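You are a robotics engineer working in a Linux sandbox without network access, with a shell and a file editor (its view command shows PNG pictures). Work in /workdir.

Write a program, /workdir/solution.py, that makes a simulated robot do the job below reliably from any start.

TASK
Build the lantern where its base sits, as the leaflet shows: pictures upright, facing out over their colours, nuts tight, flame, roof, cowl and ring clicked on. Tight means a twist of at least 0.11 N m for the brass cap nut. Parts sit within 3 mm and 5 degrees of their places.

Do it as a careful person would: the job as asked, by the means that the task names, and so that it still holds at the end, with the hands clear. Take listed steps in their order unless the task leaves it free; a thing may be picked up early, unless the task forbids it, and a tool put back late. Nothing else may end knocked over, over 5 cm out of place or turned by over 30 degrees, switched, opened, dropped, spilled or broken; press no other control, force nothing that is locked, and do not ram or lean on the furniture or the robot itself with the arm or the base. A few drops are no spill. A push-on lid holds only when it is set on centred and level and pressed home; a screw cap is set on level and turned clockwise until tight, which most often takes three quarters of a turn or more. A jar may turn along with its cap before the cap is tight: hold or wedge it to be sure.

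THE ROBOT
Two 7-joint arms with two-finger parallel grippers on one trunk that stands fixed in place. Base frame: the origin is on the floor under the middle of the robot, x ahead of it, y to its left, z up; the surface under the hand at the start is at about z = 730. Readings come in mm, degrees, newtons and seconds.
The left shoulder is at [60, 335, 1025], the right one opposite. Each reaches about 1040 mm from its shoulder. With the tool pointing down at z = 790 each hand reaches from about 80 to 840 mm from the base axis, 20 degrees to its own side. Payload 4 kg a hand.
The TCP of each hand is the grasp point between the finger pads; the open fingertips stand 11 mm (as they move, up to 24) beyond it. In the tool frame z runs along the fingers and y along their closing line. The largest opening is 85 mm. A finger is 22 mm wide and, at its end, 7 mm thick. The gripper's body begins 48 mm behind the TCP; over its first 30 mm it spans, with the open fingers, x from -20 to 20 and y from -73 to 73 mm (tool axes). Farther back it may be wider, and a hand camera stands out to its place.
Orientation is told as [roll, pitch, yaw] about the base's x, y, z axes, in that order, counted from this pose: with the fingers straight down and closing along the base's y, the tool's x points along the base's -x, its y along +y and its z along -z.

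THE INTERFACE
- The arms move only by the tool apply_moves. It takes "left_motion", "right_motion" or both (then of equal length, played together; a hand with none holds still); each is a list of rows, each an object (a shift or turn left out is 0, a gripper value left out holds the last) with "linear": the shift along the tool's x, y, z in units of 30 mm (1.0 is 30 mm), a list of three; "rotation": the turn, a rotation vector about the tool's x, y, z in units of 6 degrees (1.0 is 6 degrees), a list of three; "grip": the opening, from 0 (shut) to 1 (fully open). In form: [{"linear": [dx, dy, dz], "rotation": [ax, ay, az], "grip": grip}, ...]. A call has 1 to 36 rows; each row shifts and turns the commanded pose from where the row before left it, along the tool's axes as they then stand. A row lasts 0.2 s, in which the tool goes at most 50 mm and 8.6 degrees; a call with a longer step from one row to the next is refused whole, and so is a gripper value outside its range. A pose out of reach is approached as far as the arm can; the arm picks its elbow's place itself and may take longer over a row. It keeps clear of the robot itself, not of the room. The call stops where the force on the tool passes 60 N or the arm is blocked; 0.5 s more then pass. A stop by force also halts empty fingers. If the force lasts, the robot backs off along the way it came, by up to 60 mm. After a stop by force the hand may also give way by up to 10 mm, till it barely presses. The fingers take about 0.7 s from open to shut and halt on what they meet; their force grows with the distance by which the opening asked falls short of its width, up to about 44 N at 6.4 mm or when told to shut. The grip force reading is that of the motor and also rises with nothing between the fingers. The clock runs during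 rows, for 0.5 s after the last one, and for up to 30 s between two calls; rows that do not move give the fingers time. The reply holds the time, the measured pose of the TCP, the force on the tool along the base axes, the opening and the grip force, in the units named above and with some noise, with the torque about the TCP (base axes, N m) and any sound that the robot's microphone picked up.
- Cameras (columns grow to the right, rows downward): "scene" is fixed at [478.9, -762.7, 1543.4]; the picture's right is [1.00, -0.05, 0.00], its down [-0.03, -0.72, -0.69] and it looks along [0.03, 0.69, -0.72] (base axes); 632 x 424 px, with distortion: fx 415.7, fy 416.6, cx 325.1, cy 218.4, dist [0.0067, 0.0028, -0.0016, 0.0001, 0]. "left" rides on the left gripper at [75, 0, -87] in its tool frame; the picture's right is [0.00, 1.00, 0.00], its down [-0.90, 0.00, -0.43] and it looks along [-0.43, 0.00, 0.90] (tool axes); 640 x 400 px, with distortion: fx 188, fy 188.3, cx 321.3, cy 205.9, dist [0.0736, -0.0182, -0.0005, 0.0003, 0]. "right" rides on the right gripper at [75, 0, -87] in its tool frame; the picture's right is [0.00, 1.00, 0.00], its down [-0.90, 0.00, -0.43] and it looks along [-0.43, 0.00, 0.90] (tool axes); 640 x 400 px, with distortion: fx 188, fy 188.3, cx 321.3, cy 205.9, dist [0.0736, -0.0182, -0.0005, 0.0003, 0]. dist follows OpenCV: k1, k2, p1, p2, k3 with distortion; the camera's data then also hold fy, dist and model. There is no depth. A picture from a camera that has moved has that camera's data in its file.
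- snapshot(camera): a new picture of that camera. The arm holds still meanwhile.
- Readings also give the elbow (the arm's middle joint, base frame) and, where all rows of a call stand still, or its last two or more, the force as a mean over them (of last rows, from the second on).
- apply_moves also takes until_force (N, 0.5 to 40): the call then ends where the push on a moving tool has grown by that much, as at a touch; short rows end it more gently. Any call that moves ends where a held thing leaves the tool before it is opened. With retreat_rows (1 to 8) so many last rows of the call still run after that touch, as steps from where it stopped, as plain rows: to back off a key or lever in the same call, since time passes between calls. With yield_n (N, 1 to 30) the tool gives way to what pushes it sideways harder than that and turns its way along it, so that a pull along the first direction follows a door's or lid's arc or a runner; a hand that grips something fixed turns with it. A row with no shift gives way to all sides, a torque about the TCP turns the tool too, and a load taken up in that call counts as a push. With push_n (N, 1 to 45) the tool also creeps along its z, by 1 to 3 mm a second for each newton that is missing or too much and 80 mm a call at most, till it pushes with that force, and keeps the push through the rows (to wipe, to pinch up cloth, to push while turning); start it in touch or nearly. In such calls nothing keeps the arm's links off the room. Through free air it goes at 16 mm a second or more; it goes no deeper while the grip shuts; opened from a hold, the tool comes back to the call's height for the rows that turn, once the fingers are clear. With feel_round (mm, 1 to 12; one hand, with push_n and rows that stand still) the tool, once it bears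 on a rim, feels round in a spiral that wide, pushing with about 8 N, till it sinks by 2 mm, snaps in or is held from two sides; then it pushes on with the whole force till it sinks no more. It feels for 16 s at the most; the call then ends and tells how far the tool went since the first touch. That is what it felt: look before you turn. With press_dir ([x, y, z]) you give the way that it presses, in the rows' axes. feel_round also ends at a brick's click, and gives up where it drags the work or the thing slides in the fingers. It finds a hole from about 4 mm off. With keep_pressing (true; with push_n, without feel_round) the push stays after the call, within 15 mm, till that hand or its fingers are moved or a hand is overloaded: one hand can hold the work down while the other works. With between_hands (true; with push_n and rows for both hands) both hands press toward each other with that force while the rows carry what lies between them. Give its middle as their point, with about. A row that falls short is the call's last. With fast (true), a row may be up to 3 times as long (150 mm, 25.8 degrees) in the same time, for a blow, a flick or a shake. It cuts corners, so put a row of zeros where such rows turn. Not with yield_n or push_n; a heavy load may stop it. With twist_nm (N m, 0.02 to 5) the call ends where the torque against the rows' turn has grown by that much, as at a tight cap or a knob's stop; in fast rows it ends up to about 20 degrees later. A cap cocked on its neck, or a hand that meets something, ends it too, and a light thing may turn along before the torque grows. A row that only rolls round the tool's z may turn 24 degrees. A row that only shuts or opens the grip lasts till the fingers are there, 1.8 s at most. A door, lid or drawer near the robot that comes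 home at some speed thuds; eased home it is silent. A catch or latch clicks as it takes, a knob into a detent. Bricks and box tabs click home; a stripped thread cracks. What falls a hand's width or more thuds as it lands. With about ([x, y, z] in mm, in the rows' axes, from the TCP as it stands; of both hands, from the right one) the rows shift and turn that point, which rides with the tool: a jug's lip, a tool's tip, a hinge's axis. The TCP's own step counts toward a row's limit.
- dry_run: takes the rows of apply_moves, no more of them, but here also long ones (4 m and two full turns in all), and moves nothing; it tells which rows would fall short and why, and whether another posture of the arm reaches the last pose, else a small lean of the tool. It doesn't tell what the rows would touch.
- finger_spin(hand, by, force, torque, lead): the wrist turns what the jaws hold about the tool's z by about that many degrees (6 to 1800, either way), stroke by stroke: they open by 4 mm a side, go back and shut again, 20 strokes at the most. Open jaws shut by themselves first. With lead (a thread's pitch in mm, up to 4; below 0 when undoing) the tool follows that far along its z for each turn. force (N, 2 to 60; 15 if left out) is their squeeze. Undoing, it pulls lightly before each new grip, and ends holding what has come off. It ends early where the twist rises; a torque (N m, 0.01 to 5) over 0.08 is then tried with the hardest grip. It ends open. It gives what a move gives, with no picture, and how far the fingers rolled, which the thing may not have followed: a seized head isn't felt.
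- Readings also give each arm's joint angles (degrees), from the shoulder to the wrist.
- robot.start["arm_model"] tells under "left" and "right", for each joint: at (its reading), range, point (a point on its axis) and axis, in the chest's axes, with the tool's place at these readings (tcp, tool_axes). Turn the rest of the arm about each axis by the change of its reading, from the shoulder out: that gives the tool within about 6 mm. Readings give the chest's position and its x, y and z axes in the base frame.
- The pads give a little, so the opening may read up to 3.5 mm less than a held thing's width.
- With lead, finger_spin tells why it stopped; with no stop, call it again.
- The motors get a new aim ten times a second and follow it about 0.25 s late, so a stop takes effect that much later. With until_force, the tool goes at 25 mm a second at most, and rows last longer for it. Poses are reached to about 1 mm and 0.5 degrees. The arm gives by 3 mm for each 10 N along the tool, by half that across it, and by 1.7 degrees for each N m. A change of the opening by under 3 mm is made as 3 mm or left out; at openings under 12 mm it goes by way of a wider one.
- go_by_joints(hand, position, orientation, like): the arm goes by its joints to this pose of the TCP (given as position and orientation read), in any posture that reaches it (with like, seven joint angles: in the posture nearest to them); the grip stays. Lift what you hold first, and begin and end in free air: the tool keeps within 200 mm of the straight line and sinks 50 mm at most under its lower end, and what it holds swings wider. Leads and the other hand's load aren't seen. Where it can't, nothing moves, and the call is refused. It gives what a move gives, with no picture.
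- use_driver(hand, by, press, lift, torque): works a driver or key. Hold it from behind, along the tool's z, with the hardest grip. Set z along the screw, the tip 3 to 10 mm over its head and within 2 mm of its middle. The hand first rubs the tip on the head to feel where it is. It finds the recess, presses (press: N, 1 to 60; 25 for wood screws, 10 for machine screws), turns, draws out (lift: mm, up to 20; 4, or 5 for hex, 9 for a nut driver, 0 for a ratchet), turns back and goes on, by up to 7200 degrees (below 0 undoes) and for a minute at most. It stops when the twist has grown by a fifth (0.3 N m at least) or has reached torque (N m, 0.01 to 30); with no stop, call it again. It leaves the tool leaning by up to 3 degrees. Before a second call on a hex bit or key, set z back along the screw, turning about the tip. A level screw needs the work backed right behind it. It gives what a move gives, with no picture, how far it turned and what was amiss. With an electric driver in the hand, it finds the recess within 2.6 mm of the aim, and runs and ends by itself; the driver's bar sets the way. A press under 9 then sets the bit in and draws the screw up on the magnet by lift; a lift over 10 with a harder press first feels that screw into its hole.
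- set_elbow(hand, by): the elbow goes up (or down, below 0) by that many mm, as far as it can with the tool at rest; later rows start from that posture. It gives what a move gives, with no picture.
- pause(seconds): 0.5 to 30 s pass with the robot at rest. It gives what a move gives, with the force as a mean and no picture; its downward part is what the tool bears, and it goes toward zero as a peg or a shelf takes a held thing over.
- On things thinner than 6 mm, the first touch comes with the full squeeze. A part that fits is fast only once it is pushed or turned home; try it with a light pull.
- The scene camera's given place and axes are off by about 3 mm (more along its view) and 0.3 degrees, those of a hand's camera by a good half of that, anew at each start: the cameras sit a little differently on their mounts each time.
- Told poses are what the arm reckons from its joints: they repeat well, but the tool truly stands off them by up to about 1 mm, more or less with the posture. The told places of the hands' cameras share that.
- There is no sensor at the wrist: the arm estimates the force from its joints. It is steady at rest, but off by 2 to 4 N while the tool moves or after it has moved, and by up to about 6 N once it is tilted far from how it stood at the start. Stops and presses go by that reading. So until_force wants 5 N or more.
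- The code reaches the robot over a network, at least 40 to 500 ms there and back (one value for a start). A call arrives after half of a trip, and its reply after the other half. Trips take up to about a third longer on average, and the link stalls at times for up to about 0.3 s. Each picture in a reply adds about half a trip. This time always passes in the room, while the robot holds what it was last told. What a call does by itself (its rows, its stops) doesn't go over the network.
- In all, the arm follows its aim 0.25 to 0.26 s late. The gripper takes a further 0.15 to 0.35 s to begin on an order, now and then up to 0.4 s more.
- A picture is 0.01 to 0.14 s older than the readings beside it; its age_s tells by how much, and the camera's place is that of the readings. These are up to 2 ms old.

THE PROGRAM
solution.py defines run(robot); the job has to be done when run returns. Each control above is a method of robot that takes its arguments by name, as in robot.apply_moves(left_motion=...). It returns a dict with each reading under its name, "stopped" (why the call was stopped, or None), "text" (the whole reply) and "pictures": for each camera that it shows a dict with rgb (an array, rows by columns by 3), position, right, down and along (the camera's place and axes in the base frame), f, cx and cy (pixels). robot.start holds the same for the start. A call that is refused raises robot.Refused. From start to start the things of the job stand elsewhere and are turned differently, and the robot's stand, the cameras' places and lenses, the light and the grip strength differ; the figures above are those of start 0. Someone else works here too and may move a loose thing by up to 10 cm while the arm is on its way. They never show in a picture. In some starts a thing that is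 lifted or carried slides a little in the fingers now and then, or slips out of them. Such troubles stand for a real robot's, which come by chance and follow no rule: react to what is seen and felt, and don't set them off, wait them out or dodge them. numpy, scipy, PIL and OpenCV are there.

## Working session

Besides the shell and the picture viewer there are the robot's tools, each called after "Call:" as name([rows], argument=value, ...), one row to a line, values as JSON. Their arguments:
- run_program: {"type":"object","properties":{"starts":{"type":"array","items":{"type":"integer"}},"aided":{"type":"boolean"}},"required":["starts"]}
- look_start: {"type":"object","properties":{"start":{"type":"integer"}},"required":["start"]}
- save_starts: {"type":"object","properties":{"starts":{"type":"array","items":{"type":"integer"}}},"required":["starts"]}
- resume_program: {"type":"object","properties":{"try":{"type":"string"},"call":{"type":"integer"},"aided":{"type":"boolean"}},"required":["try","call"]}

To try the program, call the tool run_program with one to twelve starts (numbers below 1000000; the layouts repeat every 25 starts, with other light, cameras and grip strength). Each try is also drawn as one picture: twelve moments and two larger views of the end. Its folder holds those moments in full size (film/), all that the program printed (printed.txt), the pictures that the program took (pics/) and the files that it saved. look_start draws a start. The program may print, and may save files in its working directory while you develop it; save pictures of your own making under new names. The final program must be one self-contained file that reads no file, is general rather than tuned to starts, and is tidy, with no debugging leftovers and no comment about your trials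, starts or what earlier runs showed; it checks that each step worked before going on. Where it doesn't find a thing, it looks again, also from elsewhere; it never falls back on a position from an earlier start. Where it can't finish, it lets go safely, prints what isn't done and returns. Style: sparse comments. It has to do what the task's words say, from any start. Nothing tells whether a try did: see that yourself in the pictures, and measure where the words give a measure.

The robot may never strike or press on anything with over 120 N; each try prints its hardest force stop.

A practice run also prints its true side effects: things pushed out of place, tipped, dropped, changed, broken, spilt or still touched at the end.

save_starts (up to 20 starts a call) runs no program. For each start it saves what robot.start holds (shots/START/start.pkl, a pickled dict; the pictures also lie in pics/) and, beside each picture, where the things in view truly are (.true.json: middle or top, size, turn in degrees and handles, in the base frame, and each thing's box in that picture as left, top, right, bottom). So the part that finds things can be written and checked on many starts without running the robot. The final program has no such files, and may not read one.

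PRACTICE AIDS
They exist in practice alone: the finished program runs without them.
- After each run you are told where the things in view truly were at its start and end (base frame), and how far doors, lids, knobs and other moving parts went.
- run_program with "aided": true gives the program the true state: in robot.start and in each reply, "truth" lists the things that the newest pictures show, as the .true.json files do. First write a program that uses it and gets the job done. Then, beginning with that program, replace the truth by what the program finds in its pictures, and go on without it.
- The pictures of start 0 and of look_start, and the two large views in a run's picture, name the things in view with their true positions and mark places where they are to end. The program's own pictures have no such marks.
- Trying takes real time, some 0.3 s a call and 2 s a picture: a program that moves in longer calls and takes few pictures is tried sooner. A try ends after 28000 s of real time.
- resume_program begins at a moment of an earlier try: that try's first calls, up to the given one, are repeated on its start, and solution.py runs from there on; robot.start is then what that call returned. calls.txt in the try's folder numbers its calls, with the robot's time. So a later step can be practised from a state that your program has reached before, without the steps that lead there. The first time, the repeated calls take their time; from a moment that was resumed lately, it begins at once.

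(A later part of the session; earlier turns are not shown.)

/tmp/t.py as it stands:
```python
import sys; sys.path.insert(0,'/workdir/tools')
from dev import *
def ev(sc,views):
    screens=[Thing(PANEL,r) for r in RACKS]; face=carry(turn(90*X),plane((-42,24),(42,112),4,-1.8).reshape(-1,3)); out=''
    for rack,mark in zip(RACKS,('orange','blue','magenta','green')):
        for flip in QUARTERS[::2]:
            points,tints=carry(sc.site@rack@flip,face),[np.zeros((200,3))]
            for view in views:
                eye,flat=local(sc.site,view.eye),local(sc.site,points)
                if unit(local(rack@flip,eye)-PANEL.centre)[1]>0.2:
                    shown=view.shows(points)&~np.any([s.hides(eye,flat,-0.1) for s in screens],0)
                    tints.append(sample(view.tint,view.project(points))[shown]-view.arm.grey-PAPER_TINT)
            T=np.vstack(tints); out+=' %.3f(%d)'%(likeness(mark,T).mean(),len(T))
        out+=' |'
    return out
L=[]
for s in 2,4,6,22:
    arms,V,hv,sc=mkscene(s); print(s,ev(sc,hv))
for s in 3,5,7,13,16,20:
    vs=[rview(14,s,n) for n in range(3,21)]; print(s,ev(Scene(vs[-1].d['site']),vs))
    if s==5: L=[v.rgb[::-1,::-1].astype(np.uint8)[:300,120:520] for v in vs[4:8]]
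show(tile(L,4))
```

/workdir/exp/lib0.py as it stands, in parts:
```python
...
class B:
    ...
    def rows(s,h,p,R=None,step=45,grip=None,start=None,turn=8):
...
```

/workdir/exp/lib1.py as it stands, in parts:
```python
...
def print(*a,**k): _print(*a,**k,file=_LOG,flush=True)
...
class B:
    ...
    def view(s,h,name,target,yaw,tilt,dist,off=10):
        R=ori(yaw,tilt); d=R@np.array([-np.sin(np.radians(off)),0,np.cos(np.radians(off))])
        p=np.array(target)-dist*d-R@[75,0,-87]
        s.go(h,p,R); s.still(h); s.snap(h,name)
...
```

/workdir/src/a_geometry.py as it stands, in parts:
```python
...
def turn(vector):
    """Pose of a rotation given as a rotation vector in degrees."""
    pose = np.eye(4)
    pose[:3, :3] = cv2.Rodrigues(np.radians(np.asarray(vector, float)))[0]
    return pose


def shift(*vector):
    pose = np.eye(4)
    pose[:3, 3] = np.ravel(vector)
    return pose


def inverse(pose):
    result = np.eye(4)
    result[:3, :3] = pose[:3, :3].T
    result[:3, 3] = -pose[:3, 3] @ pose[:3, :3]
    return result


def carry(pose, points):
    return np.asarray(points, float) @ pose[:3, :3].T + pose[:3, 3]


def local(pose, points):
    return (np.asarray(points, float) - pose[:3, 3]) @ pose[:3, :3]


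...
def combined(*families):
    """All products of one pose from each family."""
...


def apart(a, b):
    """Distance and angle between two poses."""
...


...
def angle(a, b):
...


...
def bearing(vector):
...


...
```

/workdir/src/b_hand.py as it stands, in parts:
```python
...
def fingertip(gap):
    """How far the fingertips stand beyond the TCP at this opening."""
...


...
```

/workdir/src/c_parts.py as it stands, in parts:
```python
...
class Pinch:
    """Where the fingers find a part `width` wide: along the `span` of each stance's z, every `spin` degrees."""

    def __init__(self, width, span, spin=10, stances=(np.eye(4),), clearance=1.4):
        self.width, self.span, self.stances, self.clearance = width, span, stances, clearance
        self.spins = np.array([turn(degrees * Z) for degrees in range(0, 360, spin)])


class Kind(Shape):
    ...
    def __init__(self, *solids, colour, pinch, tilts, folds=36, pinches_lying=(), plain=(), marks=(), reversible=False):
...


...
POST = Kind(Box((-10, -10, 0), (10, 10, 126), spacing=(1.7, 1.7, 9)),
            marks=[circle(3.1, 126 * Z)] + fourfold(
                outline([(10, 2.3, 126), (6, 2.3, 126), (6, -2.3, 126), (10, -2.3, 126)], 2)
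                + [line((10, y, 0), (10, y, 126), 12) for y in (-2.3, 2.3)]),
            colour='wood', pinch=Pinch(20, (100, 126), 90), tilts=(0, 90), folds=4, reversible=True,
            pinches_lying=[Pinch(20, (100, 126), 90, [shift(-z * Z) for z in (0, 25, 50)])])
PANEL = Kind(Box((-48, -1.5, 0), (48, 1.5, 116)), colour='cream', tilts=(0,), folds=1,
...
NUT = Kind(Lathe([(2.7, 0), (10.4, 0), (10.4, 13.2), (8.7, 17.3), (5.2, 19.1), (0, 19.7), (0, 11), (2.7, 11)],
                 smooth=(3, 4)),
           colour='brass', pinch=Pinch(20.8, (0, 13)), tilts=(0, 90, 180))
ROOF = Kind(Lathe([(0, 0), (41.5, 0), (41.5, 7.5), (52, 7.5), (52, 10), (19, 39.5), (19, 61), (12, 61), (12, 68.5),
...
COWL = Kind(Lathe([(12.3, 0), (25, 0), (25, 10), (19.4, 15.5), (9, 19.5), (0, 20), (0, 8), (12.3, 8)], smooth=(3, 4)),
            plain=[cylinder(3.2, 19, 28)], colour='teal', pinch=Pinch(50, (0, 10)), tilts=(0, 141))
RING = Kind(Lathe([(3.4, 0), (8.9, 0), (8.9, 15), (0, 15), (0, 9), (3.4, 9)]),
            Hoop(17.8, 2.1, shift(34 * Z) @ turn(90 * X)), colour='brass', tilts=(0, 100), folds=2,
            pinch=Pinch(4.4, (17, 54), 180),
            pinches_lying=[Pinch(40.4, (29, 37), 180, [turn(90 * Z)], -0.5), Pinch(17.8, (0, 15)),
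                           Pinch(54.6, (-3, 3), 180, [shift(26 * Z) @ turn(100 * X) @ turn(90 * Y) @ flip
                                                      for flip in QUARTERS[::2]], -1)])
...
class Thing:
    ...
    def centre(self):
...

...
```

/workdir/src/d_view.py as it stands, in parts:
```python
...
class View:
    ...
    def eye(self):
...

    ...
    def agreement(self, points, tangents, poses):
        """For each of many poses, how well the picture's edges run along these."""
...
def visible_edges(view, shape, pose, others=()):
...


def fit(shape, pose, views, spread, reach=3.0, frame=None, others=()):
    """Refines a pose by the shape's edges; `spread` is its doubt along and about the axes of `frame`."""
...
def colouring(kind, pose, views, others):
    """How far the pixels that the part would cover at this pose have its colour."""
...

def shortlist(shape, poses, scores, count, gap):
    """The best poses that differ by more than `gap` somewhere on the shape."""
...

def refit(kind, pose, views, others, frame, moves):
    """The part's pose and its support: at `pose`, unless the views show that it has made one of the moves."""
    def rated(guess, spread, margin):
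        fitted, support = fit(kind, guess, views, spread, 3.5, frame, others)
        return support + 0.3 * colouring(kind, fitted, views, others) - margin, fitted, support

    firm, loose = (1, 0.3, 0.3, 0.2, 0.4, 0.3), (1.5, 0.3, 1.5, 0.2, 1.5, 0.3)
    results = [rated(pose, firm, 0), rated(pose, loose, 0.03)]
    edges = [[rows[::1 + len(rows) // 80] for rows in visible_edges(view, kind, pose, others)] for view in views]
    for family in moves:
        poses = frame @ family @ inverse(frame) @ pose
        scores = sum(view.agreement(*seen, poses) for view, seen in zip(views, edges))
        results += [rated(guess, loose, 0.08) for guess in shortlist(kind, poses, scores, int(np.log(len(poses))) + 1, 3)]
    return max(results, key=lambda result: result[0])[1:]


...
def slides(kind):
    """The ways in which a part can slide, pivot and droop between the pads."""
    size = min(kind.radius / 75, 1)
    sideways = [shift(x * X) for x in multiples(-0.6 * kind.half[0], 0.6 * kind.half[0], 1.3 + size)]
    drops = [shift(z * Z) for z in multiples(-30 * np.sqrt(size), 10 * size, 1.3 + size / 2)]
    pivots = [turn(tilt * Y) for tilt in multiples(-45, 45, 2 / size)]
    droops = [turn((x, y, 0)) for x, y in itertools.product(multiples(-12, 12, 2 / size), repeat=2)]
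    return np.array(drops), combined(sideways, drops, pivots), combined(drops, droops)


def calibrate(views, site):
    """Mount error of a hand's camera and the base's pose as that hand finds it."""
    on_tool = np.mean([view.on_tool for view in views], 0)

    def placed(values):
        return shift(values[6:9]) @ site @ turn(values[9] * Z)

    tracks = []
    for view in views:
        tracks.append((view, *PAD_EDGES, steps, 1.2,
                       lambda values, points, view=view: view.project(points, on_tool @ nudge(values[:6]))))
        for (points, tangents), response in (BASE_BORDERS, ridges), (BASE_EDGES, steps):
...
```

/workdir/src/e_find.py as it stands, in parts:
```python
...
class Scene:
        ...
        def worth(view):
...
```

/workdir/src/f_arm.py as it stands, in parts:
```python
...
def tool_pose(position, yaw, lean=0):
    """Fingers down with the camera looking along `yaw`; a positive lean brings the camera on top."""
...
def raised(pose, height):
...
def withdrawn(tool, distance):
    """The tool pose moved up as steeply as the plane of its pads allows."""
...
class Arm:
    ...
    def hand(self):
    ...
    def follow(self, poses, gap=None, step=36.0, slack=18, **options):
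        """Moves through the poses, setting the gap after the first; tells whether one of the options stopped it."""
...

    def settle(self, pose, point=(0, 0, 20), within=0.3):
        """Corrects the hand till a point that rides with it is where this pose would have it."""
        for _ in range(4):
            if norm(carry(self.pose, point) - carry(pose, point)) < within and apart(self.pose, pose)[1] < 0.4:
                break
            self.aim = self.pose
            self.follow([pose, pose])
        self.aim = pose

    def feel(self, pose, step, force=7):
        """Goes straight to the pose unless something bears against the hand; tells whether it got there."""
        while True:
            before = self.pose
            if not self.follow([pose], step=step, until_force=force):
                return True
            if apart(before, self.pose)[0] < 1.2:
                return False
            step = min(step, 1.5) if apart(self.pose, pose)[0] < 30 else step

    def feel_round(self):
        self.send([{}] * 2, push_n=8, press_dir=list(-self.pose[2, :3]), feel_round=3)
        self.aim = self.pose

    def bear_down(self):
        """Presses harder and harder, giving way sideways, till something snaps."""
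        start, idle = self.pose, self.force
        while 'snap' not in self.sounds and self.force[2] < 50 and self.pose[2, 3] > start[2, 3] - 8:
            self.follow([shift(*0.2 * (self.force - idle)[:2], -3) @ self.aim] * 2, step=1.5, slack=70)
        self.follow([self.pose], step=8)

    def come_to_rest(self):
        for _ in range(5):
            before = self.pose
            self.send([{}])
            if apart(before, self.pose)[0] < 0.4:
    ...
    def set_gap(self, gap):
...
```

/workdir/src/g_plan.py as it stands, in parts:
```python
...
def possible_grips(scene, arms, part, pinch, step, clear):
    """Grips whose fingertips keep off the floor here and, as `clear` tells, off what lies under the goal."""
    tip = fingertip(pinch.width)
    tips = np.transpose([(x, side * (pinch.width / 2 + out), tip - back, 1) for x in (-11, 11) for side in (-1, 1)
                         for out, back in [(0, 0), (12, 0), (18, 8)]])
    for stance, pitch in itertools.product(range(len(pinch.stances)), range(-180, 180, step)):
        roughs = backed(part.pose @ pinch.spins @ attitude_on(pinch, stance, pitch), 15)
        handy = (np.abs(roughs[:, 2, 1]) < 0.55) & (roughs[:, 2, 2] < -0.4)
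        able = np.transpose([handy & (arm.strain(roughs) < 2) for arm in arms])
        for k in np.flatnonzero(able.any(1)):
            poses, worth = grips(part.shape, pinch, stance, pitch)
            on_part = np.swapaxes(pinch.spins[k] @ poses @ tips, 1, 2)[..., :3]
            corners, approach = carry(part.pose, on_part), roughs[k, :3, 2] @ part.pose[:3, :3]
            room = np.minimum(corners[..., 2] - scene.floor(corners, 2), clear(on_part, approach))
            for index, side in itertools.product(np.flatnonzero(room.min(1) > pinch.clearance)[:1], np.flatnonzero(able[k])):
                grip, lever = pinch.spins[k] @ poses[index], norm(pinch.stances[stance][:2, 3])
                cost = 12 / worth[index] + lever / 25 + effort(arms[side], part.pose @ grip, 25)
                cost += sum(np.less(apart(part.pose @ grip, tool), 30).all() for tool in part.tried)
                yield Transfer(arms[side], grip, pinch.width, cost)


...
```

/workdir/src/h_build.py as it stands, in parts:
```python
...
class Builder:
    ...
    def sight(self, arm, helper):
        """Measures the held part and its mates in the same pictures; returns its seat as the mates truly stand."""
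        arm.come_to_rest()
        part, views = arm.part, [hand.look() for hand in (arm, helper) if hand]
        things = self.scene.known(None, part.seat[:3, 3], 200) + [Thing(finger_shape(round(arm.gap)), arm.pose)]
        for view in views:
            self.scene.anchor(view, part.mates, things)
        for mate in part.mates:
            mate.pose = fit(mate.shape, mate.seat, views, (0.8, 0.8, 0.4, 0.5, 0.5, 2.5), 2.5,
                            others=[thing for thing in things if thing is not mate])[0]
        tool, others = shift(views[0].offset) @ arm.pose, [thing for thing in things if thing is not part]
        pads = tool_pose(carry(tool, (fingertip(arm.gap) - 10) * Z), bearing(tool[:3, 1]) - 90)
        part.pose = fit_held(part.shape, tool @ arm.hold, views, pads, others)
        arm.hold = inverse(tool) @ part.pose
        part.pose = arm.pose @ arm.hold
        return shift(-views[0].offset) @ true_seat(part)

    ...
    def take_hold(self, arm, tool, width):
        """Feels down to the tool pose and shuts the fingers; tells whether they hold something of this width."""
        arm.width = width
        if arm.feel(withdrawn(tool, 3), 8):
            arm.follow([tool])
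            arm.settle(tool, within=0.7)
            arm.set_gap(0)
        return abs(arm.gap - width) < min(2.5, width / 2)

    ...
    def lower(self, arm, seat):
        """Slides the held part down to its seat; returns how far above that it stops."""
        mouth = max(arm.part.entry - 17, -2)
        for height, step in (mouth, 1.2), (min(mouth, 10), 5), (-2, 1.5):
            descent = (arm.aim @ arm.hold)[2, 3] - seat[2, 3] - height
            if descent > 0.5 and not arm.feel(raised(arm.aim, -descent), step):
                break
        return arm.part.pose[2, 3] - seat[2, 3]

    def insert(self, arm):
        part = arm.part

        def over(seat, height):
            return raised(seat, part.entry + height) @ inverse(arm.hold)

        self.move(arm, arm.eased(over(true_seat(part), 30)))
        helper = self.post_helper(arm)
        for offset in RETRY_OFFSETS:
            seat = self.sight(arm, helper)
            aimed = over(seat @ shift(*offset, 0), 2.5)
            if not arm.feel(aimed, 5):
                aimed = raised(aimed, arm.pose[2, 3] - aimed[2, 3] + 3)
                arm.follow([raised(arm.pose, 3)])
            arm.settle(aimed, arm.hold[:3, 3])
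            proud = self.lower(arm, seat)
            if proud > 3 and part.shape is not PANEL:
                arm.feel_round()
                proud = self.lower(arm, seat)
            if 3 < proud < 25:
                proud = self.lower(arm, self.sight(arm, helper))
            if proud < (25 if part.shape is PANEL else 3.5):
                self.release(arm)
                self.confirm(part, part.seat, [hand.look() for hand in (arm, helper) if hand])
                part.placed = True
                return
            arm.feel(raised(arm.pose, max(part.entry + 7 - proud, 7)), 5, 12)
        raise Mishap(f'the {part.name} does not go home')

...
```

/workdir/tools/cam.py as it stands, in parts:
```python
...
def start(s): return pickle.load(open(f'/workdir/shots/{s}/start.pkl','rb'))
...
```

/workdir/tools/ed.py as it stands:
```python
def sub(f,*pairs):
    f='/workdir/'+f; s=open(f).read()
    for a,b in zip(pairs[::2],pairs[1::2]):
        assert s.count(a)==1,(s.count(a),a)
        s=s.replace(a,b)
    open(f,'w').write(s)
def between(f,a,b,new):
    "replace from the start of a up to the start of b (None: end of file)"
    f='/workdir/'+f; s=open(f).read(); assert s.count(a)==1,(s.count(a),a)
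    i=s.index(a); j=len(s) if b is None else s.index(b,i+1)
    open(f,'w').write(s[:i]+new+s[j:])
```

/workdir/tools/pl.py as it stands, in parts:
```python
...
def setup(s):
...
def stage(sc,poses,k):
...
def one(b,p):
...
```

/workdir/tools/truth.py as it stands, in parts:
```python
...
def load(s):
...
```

```bash
cd /workdir && python - <<'E'
import sys; sys.path.insert(0,'tools')
from ed import *
between('src/f_arm.py','    def settle(self','    def feel_round(self','''    def feel(self, pose, step, force=7):
        """Goes straight to the pose unless something bears against the hand; tells whether it got there."""
        for _ in range(20):
            before = self.pose
            if not self.follow([pose], step=step, until_force=force):
                return True
            if apart(before, self.pose)[0] < 1.2:
                break
            step = min(step, 1.5) if apart(self.pose, pose)[0] < 30 else step
        return False

    def approach(self, pose, point=20 * Z):
        """Feels down to the pose; its last short steps average out the scatter of a point that rides with the hand."""
        self.aim = self.pose
        if not self.feel(withdrawn(pose, 4.5), 5):
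            return False
        for count, height in enumerate((4.5, 3, 1.5), 1):
            miss = carry(withdrawn(pose, height), point) - carry(self.pose, point)
            if miss[2] < -2.5:
                return False
            self.follow([shift(miss / count) @ withdrawn(self.aim, -1.5)] * 2)
        self.aim = pose
        return True

''')
sub('src/d_view.py','''def refit(kind, pose, views, others, frame, moves):
    """The part's pose and its support: at `pose`, unless the views show that it has made one of the moves."""
    def rated(guess, spread, margin):
        fitted, support = fit(kind, guess, views, spread, 3.5, frame, others)
        return support + 0.3 * colouring(kind, fitted, views, others) - margin, fitted, support

    firm, loose = (1, 0.3, 0.3, 0.2, 0.4, 0.3), (1.5, 0.3, 1.5, 0.2, 1.5, 0.3)
    results = [rated(pose, firm, 0), rated(pose, loose, 0.03)]
    edges = [[rows[::1 + len(rows) // 80] for rows in visible_edges(view, kind, pose, others)] for view in views]
    for family in moves:
        poses = frame @ family @ inverse(frame) @ pose
        scores = sum(view.agreement(*seen, poses) for view, seen in zip(views, edges))
        results += [rated(guess, loose, 0.08) for guess in shortlist(kind, poses, scores, int(np.log(len(poses))) + 1, 3)]
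    return max(results, key=lambda result: result[0])[1:]
''','''def best_fit(kind, guesses, views, others, frame=None):
    """Pose and support for the best of the guesses; each has a pose, a spread and a handicap."""
    results = []
    for guess, spread, handicap in guesses:
        pose, support = fit(kind, guess, views, spread, 3.5, frame, others)
        results.append((support + 0.3 * colouring(kind, pose, views, others) - handicap, pose, support))
    return max(results, key=lambda result: result[0])[1:]
''','''    return np.array(drops), combined(sideways, drops, pivots), combined(drops, droops)
''','''    return np.array(drops), combined(sideways, drops, pivots), combined(drops, droops)


def fit_held(kind, pose, views, others, pads):
    """The pose of a held part, which may have slid from the one expected."""
    firm, loose = (1, 0.3, 0.3, 0.2, 0.4, 0.3), (1.5, 0.3, 1.5, 0.2, 1.5, 0.3)
    guesses = [(pose, firm, 0), (pose, loose, 0.03)]
    edges = [[rows[::1 + len(rows) // 80] for rows in visible_edges(view, kind, pose, others)] for view in views]
    for family in slides(kind):
        poses = pads @ family @ inverse(pads) @ pose
        scores = sum(view.agreement(*seen, poses) for view, seen in zip(views, edges))
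        guesses += [(guess, loose, 0.08) for guess in shortlist(kind, poses, scores, int(np.log(len(poses))) + 1, 3)]
    return best_fit(kind, guesses, views, others, pads)[0]
''')
sub('src/h_build.py','''        pads = tool_pose(carry(tool, (fingertip(arm.gap) - 10) * Z), bearing(tool[:3, 1]) - 90)
        part.pose = fit_held(part.shape, tool @ arm.hold, views, pads, others)
        arm.hold = inverse(tool) @ part.pose
''','''        pads = shift(carry(tool, (fingertip(arm.gap) - 10) * Z)) @ turn((bearing(tool[:3, 1]) - 90) * Z)
        arm.hold = inverse(tool) @ fit_held(part.shape, tool @ arm.hold, views, others, pads)
''','''        if arm.feel(withdrawn(tool, 3), 8):
            arm.follow([tool])
            arm.settle(tool, within=0.7)
            arm.set_gap(0)
''','''        if arm.approach(tool):
            arm.set_gap(0)
''','''        mouth = max(arm.part.entry - 17, -2)
        for height, step in (mouth, 1.2), (min(mouth, 10), 5), (-2, 1.5):
            descent = (arm.aim @ arm.hold)[2, 3] - seat[2, 3] - height
            if descent > 0.5 and not arm.feel(raised(arm.aim, -descent), step):
                break
''','''        guided = [(arm.part.entry - 17, 1.2), (10, 5)] if arm.part.entry > 50 else []
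        for height, step in guided + [(-14, 1.3)]:
            descent = (arm.aim @ arm.hold)[2, 3] - seat[2, 3] - height
            if descent > 0.5 and not arm.feel(raised(arm.aim, -descent), step):
                break
''','''            if not arm.feel(aimed, 5):
                aimed = raised(aimed, arm.pose[2, 3] - aimed[2, 3] + 3)
                arm.follow([raised(arm.pose, 3)])
            arm.settle(aimed, arm.hold[:3, 3])
''','''            if not arm.approach(aimed, arm.hold[:3, 3]):
                arm.follow([raised(arm.pose, 10)] * 2)
                arm.approach(raised(aimed, arm.pose[2, 3] - aimed[2, 3] - 7), arm.hold[:3, 3])
''')
E
grep -h SITE runs/01[68]_start*/log.txt | cut -c1-60 | head -24; cat tools/pl.py tools/why.py tools/all.sh; python - <<'E'
import pickle,glob,numpy as np
R=[]
for f in glob.glob('/workdir/shots/*/start.pkl'):
    s=pickle.load(open(f,'rb')); R.append(list(s['chest position'])+[np.degrees(s['chest axes'][0][1])])
print(len(R),np.min(R,0),np.max(R,0))
E
```

```text
  99.3 SITE [659.7 -25.5 758.7] t0.0@0 yaw -0.07 [(array([ 0
 107.2 SITE [ 659.6 -124.8  758.2] t0.0@0 yaw 0.10 [(array([
  95.1 SITE [659.5  24.9 758.8] t0.0@0 yaw 0.03 [(array([-0.
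  91.2 SITE [660.   24.3 758.7] t0.0@0 yaw -0.04 [(array([ 0
  96.1 SITE [659.4 -74.9 758.4] t0.0@0 yaw -0.13 [(array([ 0
 107.6 SITE [659.9 -25.6 758.5] t0.0@0 yaw -0.07 [(array([ 0
  96.8 SITE [660.3 -25.1 758.6] t0.0@0 yaw -0.03 [(array([0.
  99.8 SITE [659.7 -25.  758. ] t0.0@0 yaw 0.03 [(array([ 0.
 114.7 SITE [659.8 -25.6 758.6] t0.0@0 yaw -0.03 [(array([ 0
 111.5 SITE [660.   74.3 758.6] t0.0@0 yaw 0.04 [(array([-0.
  93.5 SITE [ 660.2 -125.4  758.7] t0.0@0 yaw -0.04 [(array(
  97.6 SITE [659.6 -26.5 758.3] t0.0@0 yaw -0.07 [(array([ 0
 115.8 SITE [659.6 -24.9 757.9] t0.0@0 yaw 0.04 [(array([-0.
 101.2 SITE [ 659.9 -124.7  758.3] t0.0@0 yaw -0.08 [(array(
 120.6 SITE [660.2 -25.4 759.3] t0.0@0 yaw 0.03 [(array([-0.
  92.6 SITE [660.9 -75.6 758.4] t0.0@0 yaw 0.11 [(array([0.8
  94.6 SITE [660.2 -24.9 758.7] t0.0@0 yaw 0.01 [(array([-0.
 105.3 SITE [659.8 -24.7 758.3] t0.0@0 yaw -0.02 [(array([-0
 103.5 SITE [659.8 -25.1 758.6] t0.0@0 yaw -0.09 [(array([0.
  95.3 SITE [660.2 -24.9 758.9] t0.0@0 yaw -0.03 [(array([-0
  96.4 SITE [659.8 -25.3 757.9] t0.0@0 yaw -0.03 [(array([-0
  95.6 SITE [660.3 -25.4 758.8] t0.0@0 yaw -0.08 [(array([ 0
 103.5 SITE [660.5 -25.3 758.9] t0.0@0 yaw 0.08 [(array([0.3
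  96.9 SITE [660.  -24.8 758.6] t0.0@0 yaw -0.02 [(array([-0
"""pl.py STARTS: for each loose part the cheapest first transfer at stages 0, 4, 8 and when due"""
import sys,time; sys.path.insert(0,'/workdir/tools')
from fake import *
def setup(s):
    b=Builder(Robot(s)); sc=b.scene=Scene(shift(660,-25+Y0.get(s,0),759)); poses=pickle.load(open(f'/workdir/tools/found{s}.pkl','rb'))
    for p,q in zip(sc.parts,poses):
        p.pose=q; sc.depth=max(sc.depth,local(sc.site,p.centre)[0]+p.shape.radius+20 if p.shape.radius<40 else 0)
    for p,k in zip(sc.parts[8:12],(2,1,0,3)): p.pose=poses[sc.parts.index(p)]=sc.site@RACKS[k]
    return b,sc,poses
def stage(sc,poses,k):
    for i,p in enumerate(sc.parts): p.pose=p.seat if i<k else poses[i]
def one(b,p):
    t=b.plan(p)
    if t: return t,'S%.1f'%t.cost
    t=plan_detour(b.arms,p,Space(b.scene,b.scene.known(p)))
    return t,('%s%.1f(%d)'%('U' if t.goal[2,2]>.9 else 'L',t.cost,t.width) if t else '--')
if __name__=='__main__':
  for s in map(int,sys.argv[1:]):
    b,sc,poses=setup(s); out=''; t0=time.time()
    for i,p in enumerate(sc.parts):
        stage(sc,poses,i); t,txt=one(b,p)
        if not t or t.cost>5.5:
            early=[]
            for k in (0,4,8):
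                if k<i and len(p.shape.tilts)>1: stage(sc,poses,k); early.append(one(b,p)[1])
            out+=' | %s%s %s: %s'%(p.name.split()[-1],np.round(local(sc.site,p.centre)[:2]).astype(int),' '.join(early),txt)
        elif txt[0]=='L':
            for _ in range(3):
                if t and txt.split()[-1][0]!='S': p.pose=t.goal; p.detours+=1; t,x=one(b,p); txt+=' '+x
            if 'L' in txt[1:] or '--' in txt: out+=' | %s chain %s'%(p.name,txt)
    print(s,int(time.time()-t0),out,flush=True)
"""why.py START PART STAGE [CHAIN]"""
import sys; sys.path.insert(0,'/workdir/tools')
from pl import *
s,i,k,*c=map(int,sys.argv[1:]); b,sc,poses=setup(s); stage(sc,poses,k)
p=sc.parts[i] if i>=0 else max(sc.parts[13:17],key=lambda p:p.centre[0] if i==-1 else -p.pose[2,2])
for _ in range(sum(c)): p.pose=one(b,p)[0].goal
print(p.name,p.centre,p.pose[:3,2]); sp=Space(sc,sc.known(p)); R=[]
for pinch in [p.shape.pinch] if p.pose[2,2]>.7 else p.shape.pinches_lying:
    for t in possible_grips(sc,b.arms,p,pinch,3,(lambda P,a:P[...,2]) if c else (lambda P,a:P[...,2]*0+9)):
        T=p.pose@t.grip
        if c and t.grip[2,2]>-.4: continue
        H=hand_shape(round(t.width+9)); P=local(T,sp.points); d=np.array([x.distance(P) for x in H.solids]); a,j=np.unravel_index(d.argmin(),d.shape)
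        R.append((-min(d.min(),8)+min(t.cost,12)/3,'%s w%d cost %.1f lean %2.0f cam@%4.0f post %s room %.1f/%.1f solid %d at %s'%(t.arm.side[0],t.width,t.cost,angle(T[:3,2],-Z),bearing(T[:3,0]),np.round(t.arm.posture(T)),d.min(),sp.passage(t.width+9,[T]+[t.arm.eased(withdrawn(T,d)) for d in (12,28,45)]),a,np.round(local(sc.site,sp.points[j])))))
print(len(R))
for r in sorted(R)[:int(os.environ.get('N',4))]: print('  ',r[1])
#!/bin/bash
# all.sh TOOL [starts]: run a tool over starts on both cores
cd /workdir; t=$1; shift; echo ${@:-$(seq 0 24)} | OMP_NUM_THREADS=1 xargs -n1 -P2 python tools/$t.py
25 [-2.00000000e-01 -1.00000000e-01  1.02470000e+03 -2.29183118e-02] [3.000e-01 2.000e-01 1.025e+03 0.000e+00]
```

```bash
cd /workdir && tools/all.sh pl | sort -n; N=6 OMP_NUM_THREADS=1 python tools/why.py 0 -1 0
```

```text
0 8  | nut[162  85] L8.6(20) L8.6(20) L8.4(20): L9.5(20)
1 20  | nut[102 -34] S2.7 S2.7 --: -- | ring[  8 103] L5.9(17) L5.9(17) L6.1(17): L5.7(17)
2 7 
3 19  | nut[112 -36] S5.8 S5.8 S7.1: -- | ring[-159 -151] L5.6(17) L5.6(17) L5.6(17): L5.6(17)
4 10  | nut[-221  223] L6.6(20) L6.6(20) L6.6(20): L6.1(20) | ring[154 -63] L8.3(17) L8.3(17) L8.4(17): L8.4(17)
5 10  | ring[-38 143] L7.0(40) L7.0(40) L7.0(40): L5.7(17)
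6 10  | ring[-109   22] L7.3(54) L7.3(54) L7.8(54): L9.0(54)
7 9  | ring[-187 -227] L5.7(17) L5.7(17) L5.7(17): L5.7(17)
8 5 
9 8  | nut[-221  206] U6.1(20) U6.1(20) U6.1(20): U6.1(20)
10 10  | nut[177 144] L8.8(20) L8.8(20) L7.9(20): L7.9(20)
11 7 
12 5 
13 7 
14 7 
15 10  | ring[ -31 -105] L5.6(17) L5.6(17) L5.7(17): L5.6(17)
16 7 
17 10  | ring[-162 -312] L5.6(17) L5.6(17) L5.6(17): L5.6(17)
18 10  | ring[-136  -69] U5.8(40) U5.6(40) U5.6(40): U5.6(40)
19 8  | ring[103 -61] L7.5(17) L7.5(17) L10.2(17): --
20 7 
21 10  | nut[137  36] S2.5 S2.5 S3.0: S5.9 | ring[ -54 -136] L5.6(17) L5.6(17) L5.6(17): L5.6(17)
22 12  | nut[120  -9] S2.2 S2.2 S3.2: --
23 8  | nut[-216  -55] U5.9(20) U5.9(20) U6.3(20): U5.6(20)
24 24  | nut[102 -20] S4.2 S4.2 --: -- | ring[-42 150] -- -- --: L5.6(17)
cap nut [821.63  60.33 739.5 ] [0.98 0.18 0.01]
84
   l w20 cost 3.8 lean 16 cam@  13 post [723.  65.  29.] room 5.0/5.0 solid 14 at [110. 145. 105.]
   l w20 cost inf lean 14 cam@  12 post [736.  80.  29.] room 7.0/3.6 solid 14 at [110. 145. 105.]
   l w20 cost inf lean 12 cam@  11 post [749.  82.  28.] room 5.9/2.2 solid 2 at [140. 108. -20.]
   l w20 cost 3.6 lean 19 cam@  13 post [708.  56.  31.] room 2.3/1.2 solid 7 at [110. 155.  62.]
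   l w20 cost 2.1 lean 19 cam@  10 post [720.  63.  38.] room 1.7/0.8 solid 6 at [110. 145.  62.]
   l w20 cost inf lean 13 cam@  10 post [748.  82.  33.] room 4.9/0.8 solid 7 at [110. 145.  66.]
```

```bash
cd /workdir && python - <<'E'
import sys; sys.path.insert(0,'tools')
from ed import *
sub('src/c_parts.py','''    def __init__(self, width, span, spin=10, stances=(np.eye(4),), clearance=1.4):
        self.width, self.span, self.stances, self.clearance = width, span, stances, clearance
''','''    def __init__(self, width, span, spin=10, stances=(np.eye(4),), clearance=1.4, cost=0):
        self.width, self.span, self.stances, self.clearance, self.cost = width, span, stances, clearance, cost
''','''            pinches_lying=[Pinch(20, (100, 126), 90, [shift(-z * Z) for z in (0, 25, 50)])])''',
'''            pinches_lying=[Pinch(20, (100, 126), 90, [shift(-z * Z) for z in (0, 25, 50)]),
                           Pinch(22.5, (100, 126), 90, [shift(-z * Z) @ turn(skew * Z) for z in (0, 25, 50)
                                                        for skew in (-20, 20)], cost=2)])''',
'''           colour='brass', pinch=Pinch(20.8, (0, 13)), tilts=(0, 90, 180))''',
'''           colour='brass', pinch=Pinch(20.8, (0, 13)), tilts=(0, 90, 180),
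           pinches_lying=[Pinch(20.8, (0, 13)),
                          Pinch(22.3, (-7, 7), 15, [shift(8 * Z) @ turn(skew * X) for skew in (-40, -18, 18, 40)], cost=1.5)])''')
sub('src/g_plan.py','cost = 12 / worth[index] + lever / 25 +','cost = pinch.cost + 12 / worth[index] + lever / 25 +')
sub('src/h_build.py','min(2.5, width / 2)','min(3.2, width / 2)')
E
cat > tools/marg.py <<'E'
"""marg.py START: planning under perturbed estimates for the tight parts"""
import sys; sys.path.insert(0,'/workdir/tools')
from pl import *
for s in map(int,sys.argv[1:]):
    b,sc,poses=setup(s); rs=np.random.RandomState(s)
    for i,p in enumerate(sc.parts):
        if len(p.shape.tilts)<2 or p.shape is POST: continue
        C=[]
        for k in (0,i) if p.shape in (NUT,RING,COWL) else (i,):
            stage(sc,poses,k); t,txt=one(b,p); C.append((t.cost-(4.5 if txt[0]=='L' else 0) if t else 99,k))
        c,k=min(C)
        if c<2.5: continue
        out=[]; t0=time.time()
        for _ in range(8):
            stage(sc,poses,k); m=p.centre; p.pose=shift(m+rs.normal(0,1,3)*(1,1,.4))@turn(rs.normal(0,6 if p.shape is NUT else 2)*Z)@shift(-m)@p.pose; out.append(one(b,p)[1])
        print(s,p.name,np.round(local(sc.site,p.centre)[:2]),'stage',k,*out,'%.1fs'%((time.time()-t0)/8),flush=True)
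E
tools/all.sh marg | sort -n
```

```text
0 cap nut [ -13. -135.] stage 0 S3.0 S3.0 S3.0 S3.0 S3.0 S3.0 S3.0 S3.0 0.2s
0 cap nut [-145.  283.] stage 15 S2.9 S2.5 S2.6 S2.7 S2.6 S2.5 S2.7 S2.6 0.2s
0 cap nut [-186.  184.] stage 0 S2.6 S2.6 S2.6 S2.6 S2.6 S2.6 S2.6 S2.6 0.4s
0 cap nut [161.  85.] stage 16 L8.2(22) L8.7(22) L8.4(22) L8.3(22) L8.8(22) L8.7(22) L8.6(22) L8.6(22) 1.0s
0 cowl [-142. -160.] stage 0 S3.9 S3.9 S3.8 S3.8 S4.0 S3.8 S3.8 S4.0 0.1s
0 ring [-203.   41.] stage 19 U4.9(40) U5.2(17) U4.9(40) U5.4(40) U5.1(17) U5.3(40) U5.4(40) U5.3(40) 0.7s
1 cap nut [-132.  278.] stage 14 S2.8 S3.1 S2.8 S2.8 S2.8 S3.1 S2.8 S2.8 0.2s
1 cap nut [101. -33.] stage 0 S2.7 S2.8 S2.8 S2.7 S2.6 S2.8 S2.7 S2.7 0.2s
1 cowl [-160. -104.] stage 0 S2.8 S2.8 S2.8 S3.6 S2.8 S2.8 S2.8 S2.8 0.2s
1 flame top [-174. -267.] stage 3 U4.2(38) U4.1(38) U4.2(38) U4.2(38) U4.1(38) U4.0(38) U4.2(38) U4.2(38) 0.3s
2 candle cup [-207. -272.] stage 0 S2.7 S2.5 S2.7 S2.5 S2.6 S2.5 S2.5 S2.7 1.1s
2 cowl [ -90. -128.] stage 0 S3.8 S3.8 S3.9 S3.8 S3.8 S3.8 S3.8 S3.8 0.3s
2 ring [-157. -135.] stage 19 U4.5(40) U4.5(40) U4.5(40) U3.9(40) U4.0(40) U4.0(40) U4.0(40) U4.5(40) 0.3s
3 cap nut [-105. -188.] stage 14 S2.7 S2.5 S2.7 S2.7 S2.5 S2.5 S2.7 S2.7 0.2s
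3 cap nut [-212. -306.] stage 0 S2.7 S3.2 S2.9 S2.6 S3.1 S3.2 S2.4 S2.5 0.1s
3 cap nut [111. -36.] stage 0 S4.1 S5.7 S5.8 S4.7 S4.8 S5.6 -- S5.5 1.8s
3 cowl [-192.  127.] stage 0 S3.7 S3.7 S3.8 S3.8 S3.8 S3.8 S3.8 S3.7 0.2s
4 cap nut [-50. 117.] stage 13 S2.8 S2.6 S2.6 S2.8 S2.6 S2.6 S2.5 S2.6 0.3s
4 cowl [ -83. -188.] stage 0 S3.8 S3.8 S3.8 S3.8 S3.8 S3.8 S3.8 S3.8 0.2s
4 ring [154. -63.] stage 0 L7.9(17) L7.9(17) L8.1(17) L7.8(17) L8.7(40) L8.6(17) L8.3(40) L8.0(17) 0.5s
5 battery [ -76. -357.] stage 2 S2.5 S2.5 S2.5 S2.5 S2.5 S2.5 S2.5 S2.5 2.5s
5 cap nut [-144.  124.] stage 0 S2.5 S3.0 S3.1 S2.8 S2.5 S2.9 S2.5 S2.8 0.2s
5 cap nut [-214. -199.] stage 0 S2.7 S3.7 S4.4 S2.8 S3.2 S3.2 S3.3 S2.7 0.1s
5 cowl [-132. -162.] stage 0 S4.0 S3.9 S3.9 S3.8 S3.9 S3.8 S3.9 S4.1 0.2s
5 flame top [-185. -348.] stage 3 U2.7(38) U2.7(38) U2.6(38) U2.7(38) U2.6(38) U2.6(38) U2.9(38) U2.7(38) 0.3s
6 cap nut [-174.  236.] stage 13 S2.8 S2.8 S2.5 S2.8 S2.8 S3.1 S2.7 S3.1 0.2s
6 cowl [-140. -137.] stage 0 S3.3 S3.3 S3.3 S3.3 S3.3 S3.3 S3.3 S3.3 0.2s
6 ring [-110.   22.] stage 0 L7.7(54) L7.4(54) L7.7(54) L7.4(54) L7.3(54) L7.6(54) L7.7(54) L7.5(54) 1.0s
7 cowl [ -93. -136.] stage 0 S3.6 S3.7 S3.7 S3.7 S3.6 S3.7 S3.7 S3.7 0.2s
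8 cowl [-195. -185.] stage 0 S3.1 S3.1 S3.1 S3.1 S3.1 S3.1 S3.1 S3.1 0.2s
9 cap nut [   1. -102.] stage 0 S2.7 S2.5 S2.7 S2.4 S2.7 S3.0 S2.7 S3.0 0.2s
9 cap nut [ -92. -187.] stage 0 S2.5 S2.8 S2.6 S2.5 S2.6 S2.5 S2.6 S2.5 0.2s
9 cap nut [-221.  206.] stage 0 U5.8(20) U6.1(20) U5.8(20) U5.8(20) U6.2(20) U6.0(20) U6.0(20) U5.7(20) 1.2s
9 cowl [-180. -219.] stage 0 S3.9 S3.9 S3.9 S3.9 S3.9 S3.9 S3.9 S3.9 0.2s
9 flame top [-190.    1.] stage 3 U2.7(38) U2.7(38) U2.7(38) U2.7(38) U2.7(38) U2.7(38) U2.7(38) U2.7(38) 0.3s
9 ring [-119. -129.] stage 0 U4.3(40) U4.5(40) U4.5(40) U4.7(40) U4.4(40) U4.2(40) U4.4(40) U4.4(40) 0.3s
10 cap nut [127. -57.] stage 0 S2.8 S2.6 S3.0 S2.8 S2.8 S2.8 S2.9 S2.6 0.2s
10 cap nut [176. 144.] stage 13 L7.8(20) L7.8(20) L7.7(20) L7.8(20) L7.5(20) L7.8(20) L7.5(20) L7.9(20) 1.2s
10 cowl [-195.  -53.] stage 0 S3.3 S3.3 S3.3 S3.3 S3.4 S3.3 S3.3 S3.3 0.2s
11 cap nut [-181.  196.] stage 13 S3.1 S3.1 S3.1 S3.1 S2.8 S2.8 S2.8 S2.8 0.4s
11 cap nut [-190. -195.] stage 0 S2.6 S2.7 S2.6 S2.6 S2.5 S2.6 S2.6 S2.7 0.2s
11 cowl [-131.  -71.] stage 0 S3.7 S3.7 S3.3 S3.7 S3.3 S3.7 S3.7 S3.7 0.3s
11 ring [-176. -331.] stage 19 U4.7(40) L5.9(17) U5.4(40) U4.5(40) U5.5(40) U5.4(40) U5.5(40) U5.4(40) 0.7s
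12 cap nut [ 93. 100.] stage 14 S2.6 S2.7 S2.6 S2.6 S2.9 S2.5 S3.3 S2.6 0.4s
12 cowl [-202.  -25.] stage 0 S4.5 S4.5 S3.9 S4.5 S4.4 S3.9 S4.5 S4.5 0.1s
12 ring [-117.   87.] stage 19 U5.9(40) U5.4(40) U4.5(40) U5.4(40) U5.4(40) U6.0(17) U5.4(40) U5.1(40) 0.6s
13 cap nut [-151. -133.] stage 0 S2.7 S2.9 S2.7 S2.9 S2.6 S2.6 S2.7 S3.1 0.2s
13 cap nut [-98. 108.] stage 0 S2.7 S2.6 S2.7 S2.3 S2.3 S2.3 S3.0 S2.4 0.3s
13 cowl [-191.  -64.] stage 0 S3.8 S3.8 S3.8 S3.8 S3.8 S4.3 S4.3 S3.4 0.2s
13 ring [-176.   93.] stage 19 L5.6(17) U5.4(40) L5.6(17) U5.1(40) U5.5(40) U5.4(40) U5.5(40) U5.3(40) 0.9s
14 cap nut [-150.  258.] stage 14 S2.9 S2.9 S2.8 S2.5 S3.1 S3.0 S3.0 S2.8 0.2s
14 cap nut [-195.  172.] stage 0 S2.7 S3.1 S2.7 S2.7 S2.7 S2.5 S2.5 S3.0 0.3s
14 cowl [-169. -161.] stage 0 S3.4 S3.8 S3.8 S3.8 S3.8 S3.4 S3.4 S3.8 0.2s
14 ring [-206. -347.] stage 19 U5.8(17) U4.6(17) U4.7(17) U5.6(17) U4.3(17) U3.8(17) U4.6(17) U4.1(17) 0.4s
15 cap nut [-136.  329.] stage 14 S2.7 S2.9 S2.5 S2.7 S2.5 S2.7 S2.7 S2.7 0.2s
15 cowl [ -95. -137.] stage 0 S3.7 S3.7 S3.7 S3.3 S3.7 S3.4 S3.7 S3.7 0.2s
15 flame top [-177. -127.] stage 3 U4.2(38) U4.3(38) U4.1(38) U4.3(38) U3.9(38) U4.1(38) U3.9(38) U4.0(38) 0.4s
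16 cap nut [-56. 130.] stage 13 S2.6 S2.9 S3.0 S2.6 S2.6 S2.6 S2.9 S2.9 0.3s
16 cowl [-199. -141.] stage 0 S3.8 S3.4 S3.4 S3.4 S3.4 S3.4 S3.4 S3.4 0.2s
16 flame top [-200. -248.] stage 3 U2.5(38) U2.5(38) U2.5(38) U2.6(38) U2.6(38) U2.6(38) U2.5(38) U2.4(38) 0.3s
16 ring [126.  85.] stage 19 U4.5(40) U4.9(40) U4.8(40) U4.9(40) U4.5(40) U5.4(40) U4.8(40) U4.6(40) 0.4s
17 cap nut [ -89. -101.] stage 0 S2.6 S3.0 S2.9 S2.6 S2.6 S2.6 S3.0 S3.0 0.2s
17 cap nut [-13. 107.] stage 0 S2.7 S2.8 S2.7 S2.7 S3.1 S2.7 S3.1 S2.7 0.3s
17 cap nut [113.  98.] stage 15 S2.6 S2.9 S2.5 S2.6 S2.7 S2.4 S2.9 S2.8 0.1s
17 cowl [-195. -190.] stage 0 S3.5 S3.5 S3.5 S3.8 S3.5 S3.5 S3.5 S3.5 0.2s
18 cap nut [-178. -129.] stage 0 S3.0 S2.9 S2.9 S3.2 S2.7 S3.2 S3.2 S2.7 0.3s
18 cap nut [-184.  278.] stage 15 S2.4 S2.9 S2.5 S2.9 S2.5 S2.9 S2.5 S2.5 0.3s
18 cowl [-195.  -52.] stage 0 S3.9 S3.4 S3.4 S3.3 S3.3 S3.9 S3.4 S3.3 0.2s
18 ring [-136.  -69.] stage 19 L6.5(17) U4.9(40) U5.6(40) U5.7(40) U5.7(40) U5.4(40) U4.9(40) U5.6(40) 0.7s
19 battery [ -10. -479.] stage 2 S2.7 S2.7 S2.7 S2.7 S2.7 S2.7 S2.7 S2.7 0.9s
19 cowl [-191. -118.] stage 0 S3.1 S3.1 S3.1 S3.1 S3.1 S3.5 S3.1 S3.1 0.1s
19 ring [103. -60.] stage 0 L7.3(17) L7.9(17) L7.6(17) L7.9(17) L7.3(17) L7.2(17) L7.5(17) L7.6(17) 0.6s
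20 cowl [-104. -131.] stage 0 S3.3 S3.3 S3.4 S3.8 S3.3 S3.3 S3.7 S3.7 0.2s
20 ring [-194. -282.] stage 19 U5.4(40) U5.3(40) U5.3(40) U4.6(40) U4.7(40) U4.7(40) U5.4(40) U4.7(40) 0.5s
21 cap nut [137.  37.] stage 0 S2.8 S2.5 S2.5 S2.5 S2.8 S2.5 S2.5 S2.4 0.1s
21 cowl [-175. -164.] stage 0 S3.4 S3.4 S3.8 S3.8 S3.8 S3.8 S3.8 S3.8 0.2s
22 battery [ -96. -414.] stage 2 S2.7 S2.7 S2.7 S2.7 S2.7 S2.7 S2.7 S2.7 1.0s
22 cap nut [-178. -352.] stage 0 S3.5 S3.2 S3.5 S3.6 S3.3 S3.4 S3.2 S3.5 0.5s
22 cowl [-175.   82.] stage 0 S2.9 S2.9 S2.9 S2.9 S2.9 S2.9 S2.9 S2.9 0.2s
22 flame top [-149. -219.] stage 3 U2.6(38) U2.7(38) U2.5(38) U2.6(38) U2.6(38) U2.6(38) U2.6(38) U2.5(38) 0.3s
22 ring [-204.  -13.] stage 19 U3.8(40) U4.1(40) U3.9(40) U4.7(40) U4.2(40) U4.7(40) U4.0(40) L5.6(17) 0.4s
23 cap nut [-216.  -56.] stage 16 U5.7(20) U5.6(20) U5.6(20) U6.1(20) U6.1(20) U5.7(20) U5.7(20) U5.5(20) 1.5s
23 cowl [-162. -374.] stage 0 -- S4.0 S4.0 S3.7 S4.1 S4.6 S4.1 S4.0 0.3s
23 ring [-118. -178.] stage 19 U5.2(40) U5.0(40) U4.9(40) U4.9(40) U5.1(40) U4.7(40) U4.9(40) L5.5(17) 0.4s
24 cap nut [-99. -23.] stage 0 S3.8 S3.0 S3.4 S3.1 S3.0 S3.2 S3.1 S3.6 0.3s
24 cap nut [102. -19.] stage 0 S4.8 S4.7 S4.4 S4.1 S3.7 S3.9 S4.6 S3.9 0.3s
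24 cowl [-193. -216.] stage 0 S3.9 S3.6 S3.6 S3.6 S3.6 S3.6 S3.6 S3.6 0.2s
```

```bash
cd /workdir && N=5 OMP_NUM_THREADS=1 python tools/why.py 3 -1 0;  N=5 OMP_NUM_THREADS=1 python tools/why.py 23 18 0; cat > /tmp/t.py <<'E'
import sys; sys.path.insert(0,'/workdir/tools')
from pl import *
for s,i,k in (23,18,18),(3,-1,0):
    b,sc,poses=setup(s); rs=np.random.RandomState(1)
    p=sc.parts[i] if i>=0 else max(sc.parts[13:17],key=lambda p:p.centre[0])
    for _ in range(24):
        stage(sc,poses,k); m=p.centre; d=rs.normal(0,1,3)*(1,1,.4); a=rs.normal(0,6); p.pose=shift(m+d)@turn(a*Z)@shift(-m)@p.pose; t,x=one(b,p)
        if not t: print(s,d,a,'tilt',angle(p.pose[:3,2],Z),p.pose[:3,3])
E
OMP_NUM_THREADS=1 python /tmp/t.py
```

```text
cap nut [772.11 -61.17 748.15] [-0.  0.  1.]
980
   l w20 cost inf lean 21 cam@ -80 post [748.  81. -58.] room 6.5/6.5 solid 2 at [140. -33. -20.]
   r w20 cost inf lean  6 cam@ -30 post [746.  90. -53.] room 6.5/-1.2 solid 1 at [ 58. -55. 102.]
   l w20 cost inf lean 24 cam@ -80 post [739.  79. -60.] room 6.0/6.0 solid 15 at [ 57.  54. 136.]
   r w20 cost inf lean  6 cam@ -40 post [751.  91. -63.] room 6.0/1.0 solid 2 at [140. -28. -20.]
   r w20 cost 3.0 lean 12 cam@ -30 post [728.  77. -56.] room 2.1/-0.3 solid 14 at [ 57. -54. 136.]
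cowl [ 498.02 -498.65  748.55] [ 0.04 -0.07  1.  ]
84
   r w50 cost 3.5 lean 19 cam@-100 post [517.  50. -54.] room 1.6/1.6 solid 2 at [-128. -370.  -20.]
   r w50 cost 3.6 lean 19 cam@  80 post [517.  50. 126.] room 1.6/1.6 solid 8 at [-128. -370.  -20.]
   r w50 cost 3.5 lean 22 cam@-100 post [524.  53. -51.] room 1.5/1.5 solid 8 at [-198. -370.  -20.]
   r w50 cost 3.4 lean  9 cam@-110 post [498.  43. -73.] room 1.5/1.5 solid 8 at [-192. -370.  -20.]
   r w50 cost 3.4 lean  9 cam@  70 post [498.  43. 107.] room 1.5/1.5 solid 2 at [-192. -370.  -20.]
```

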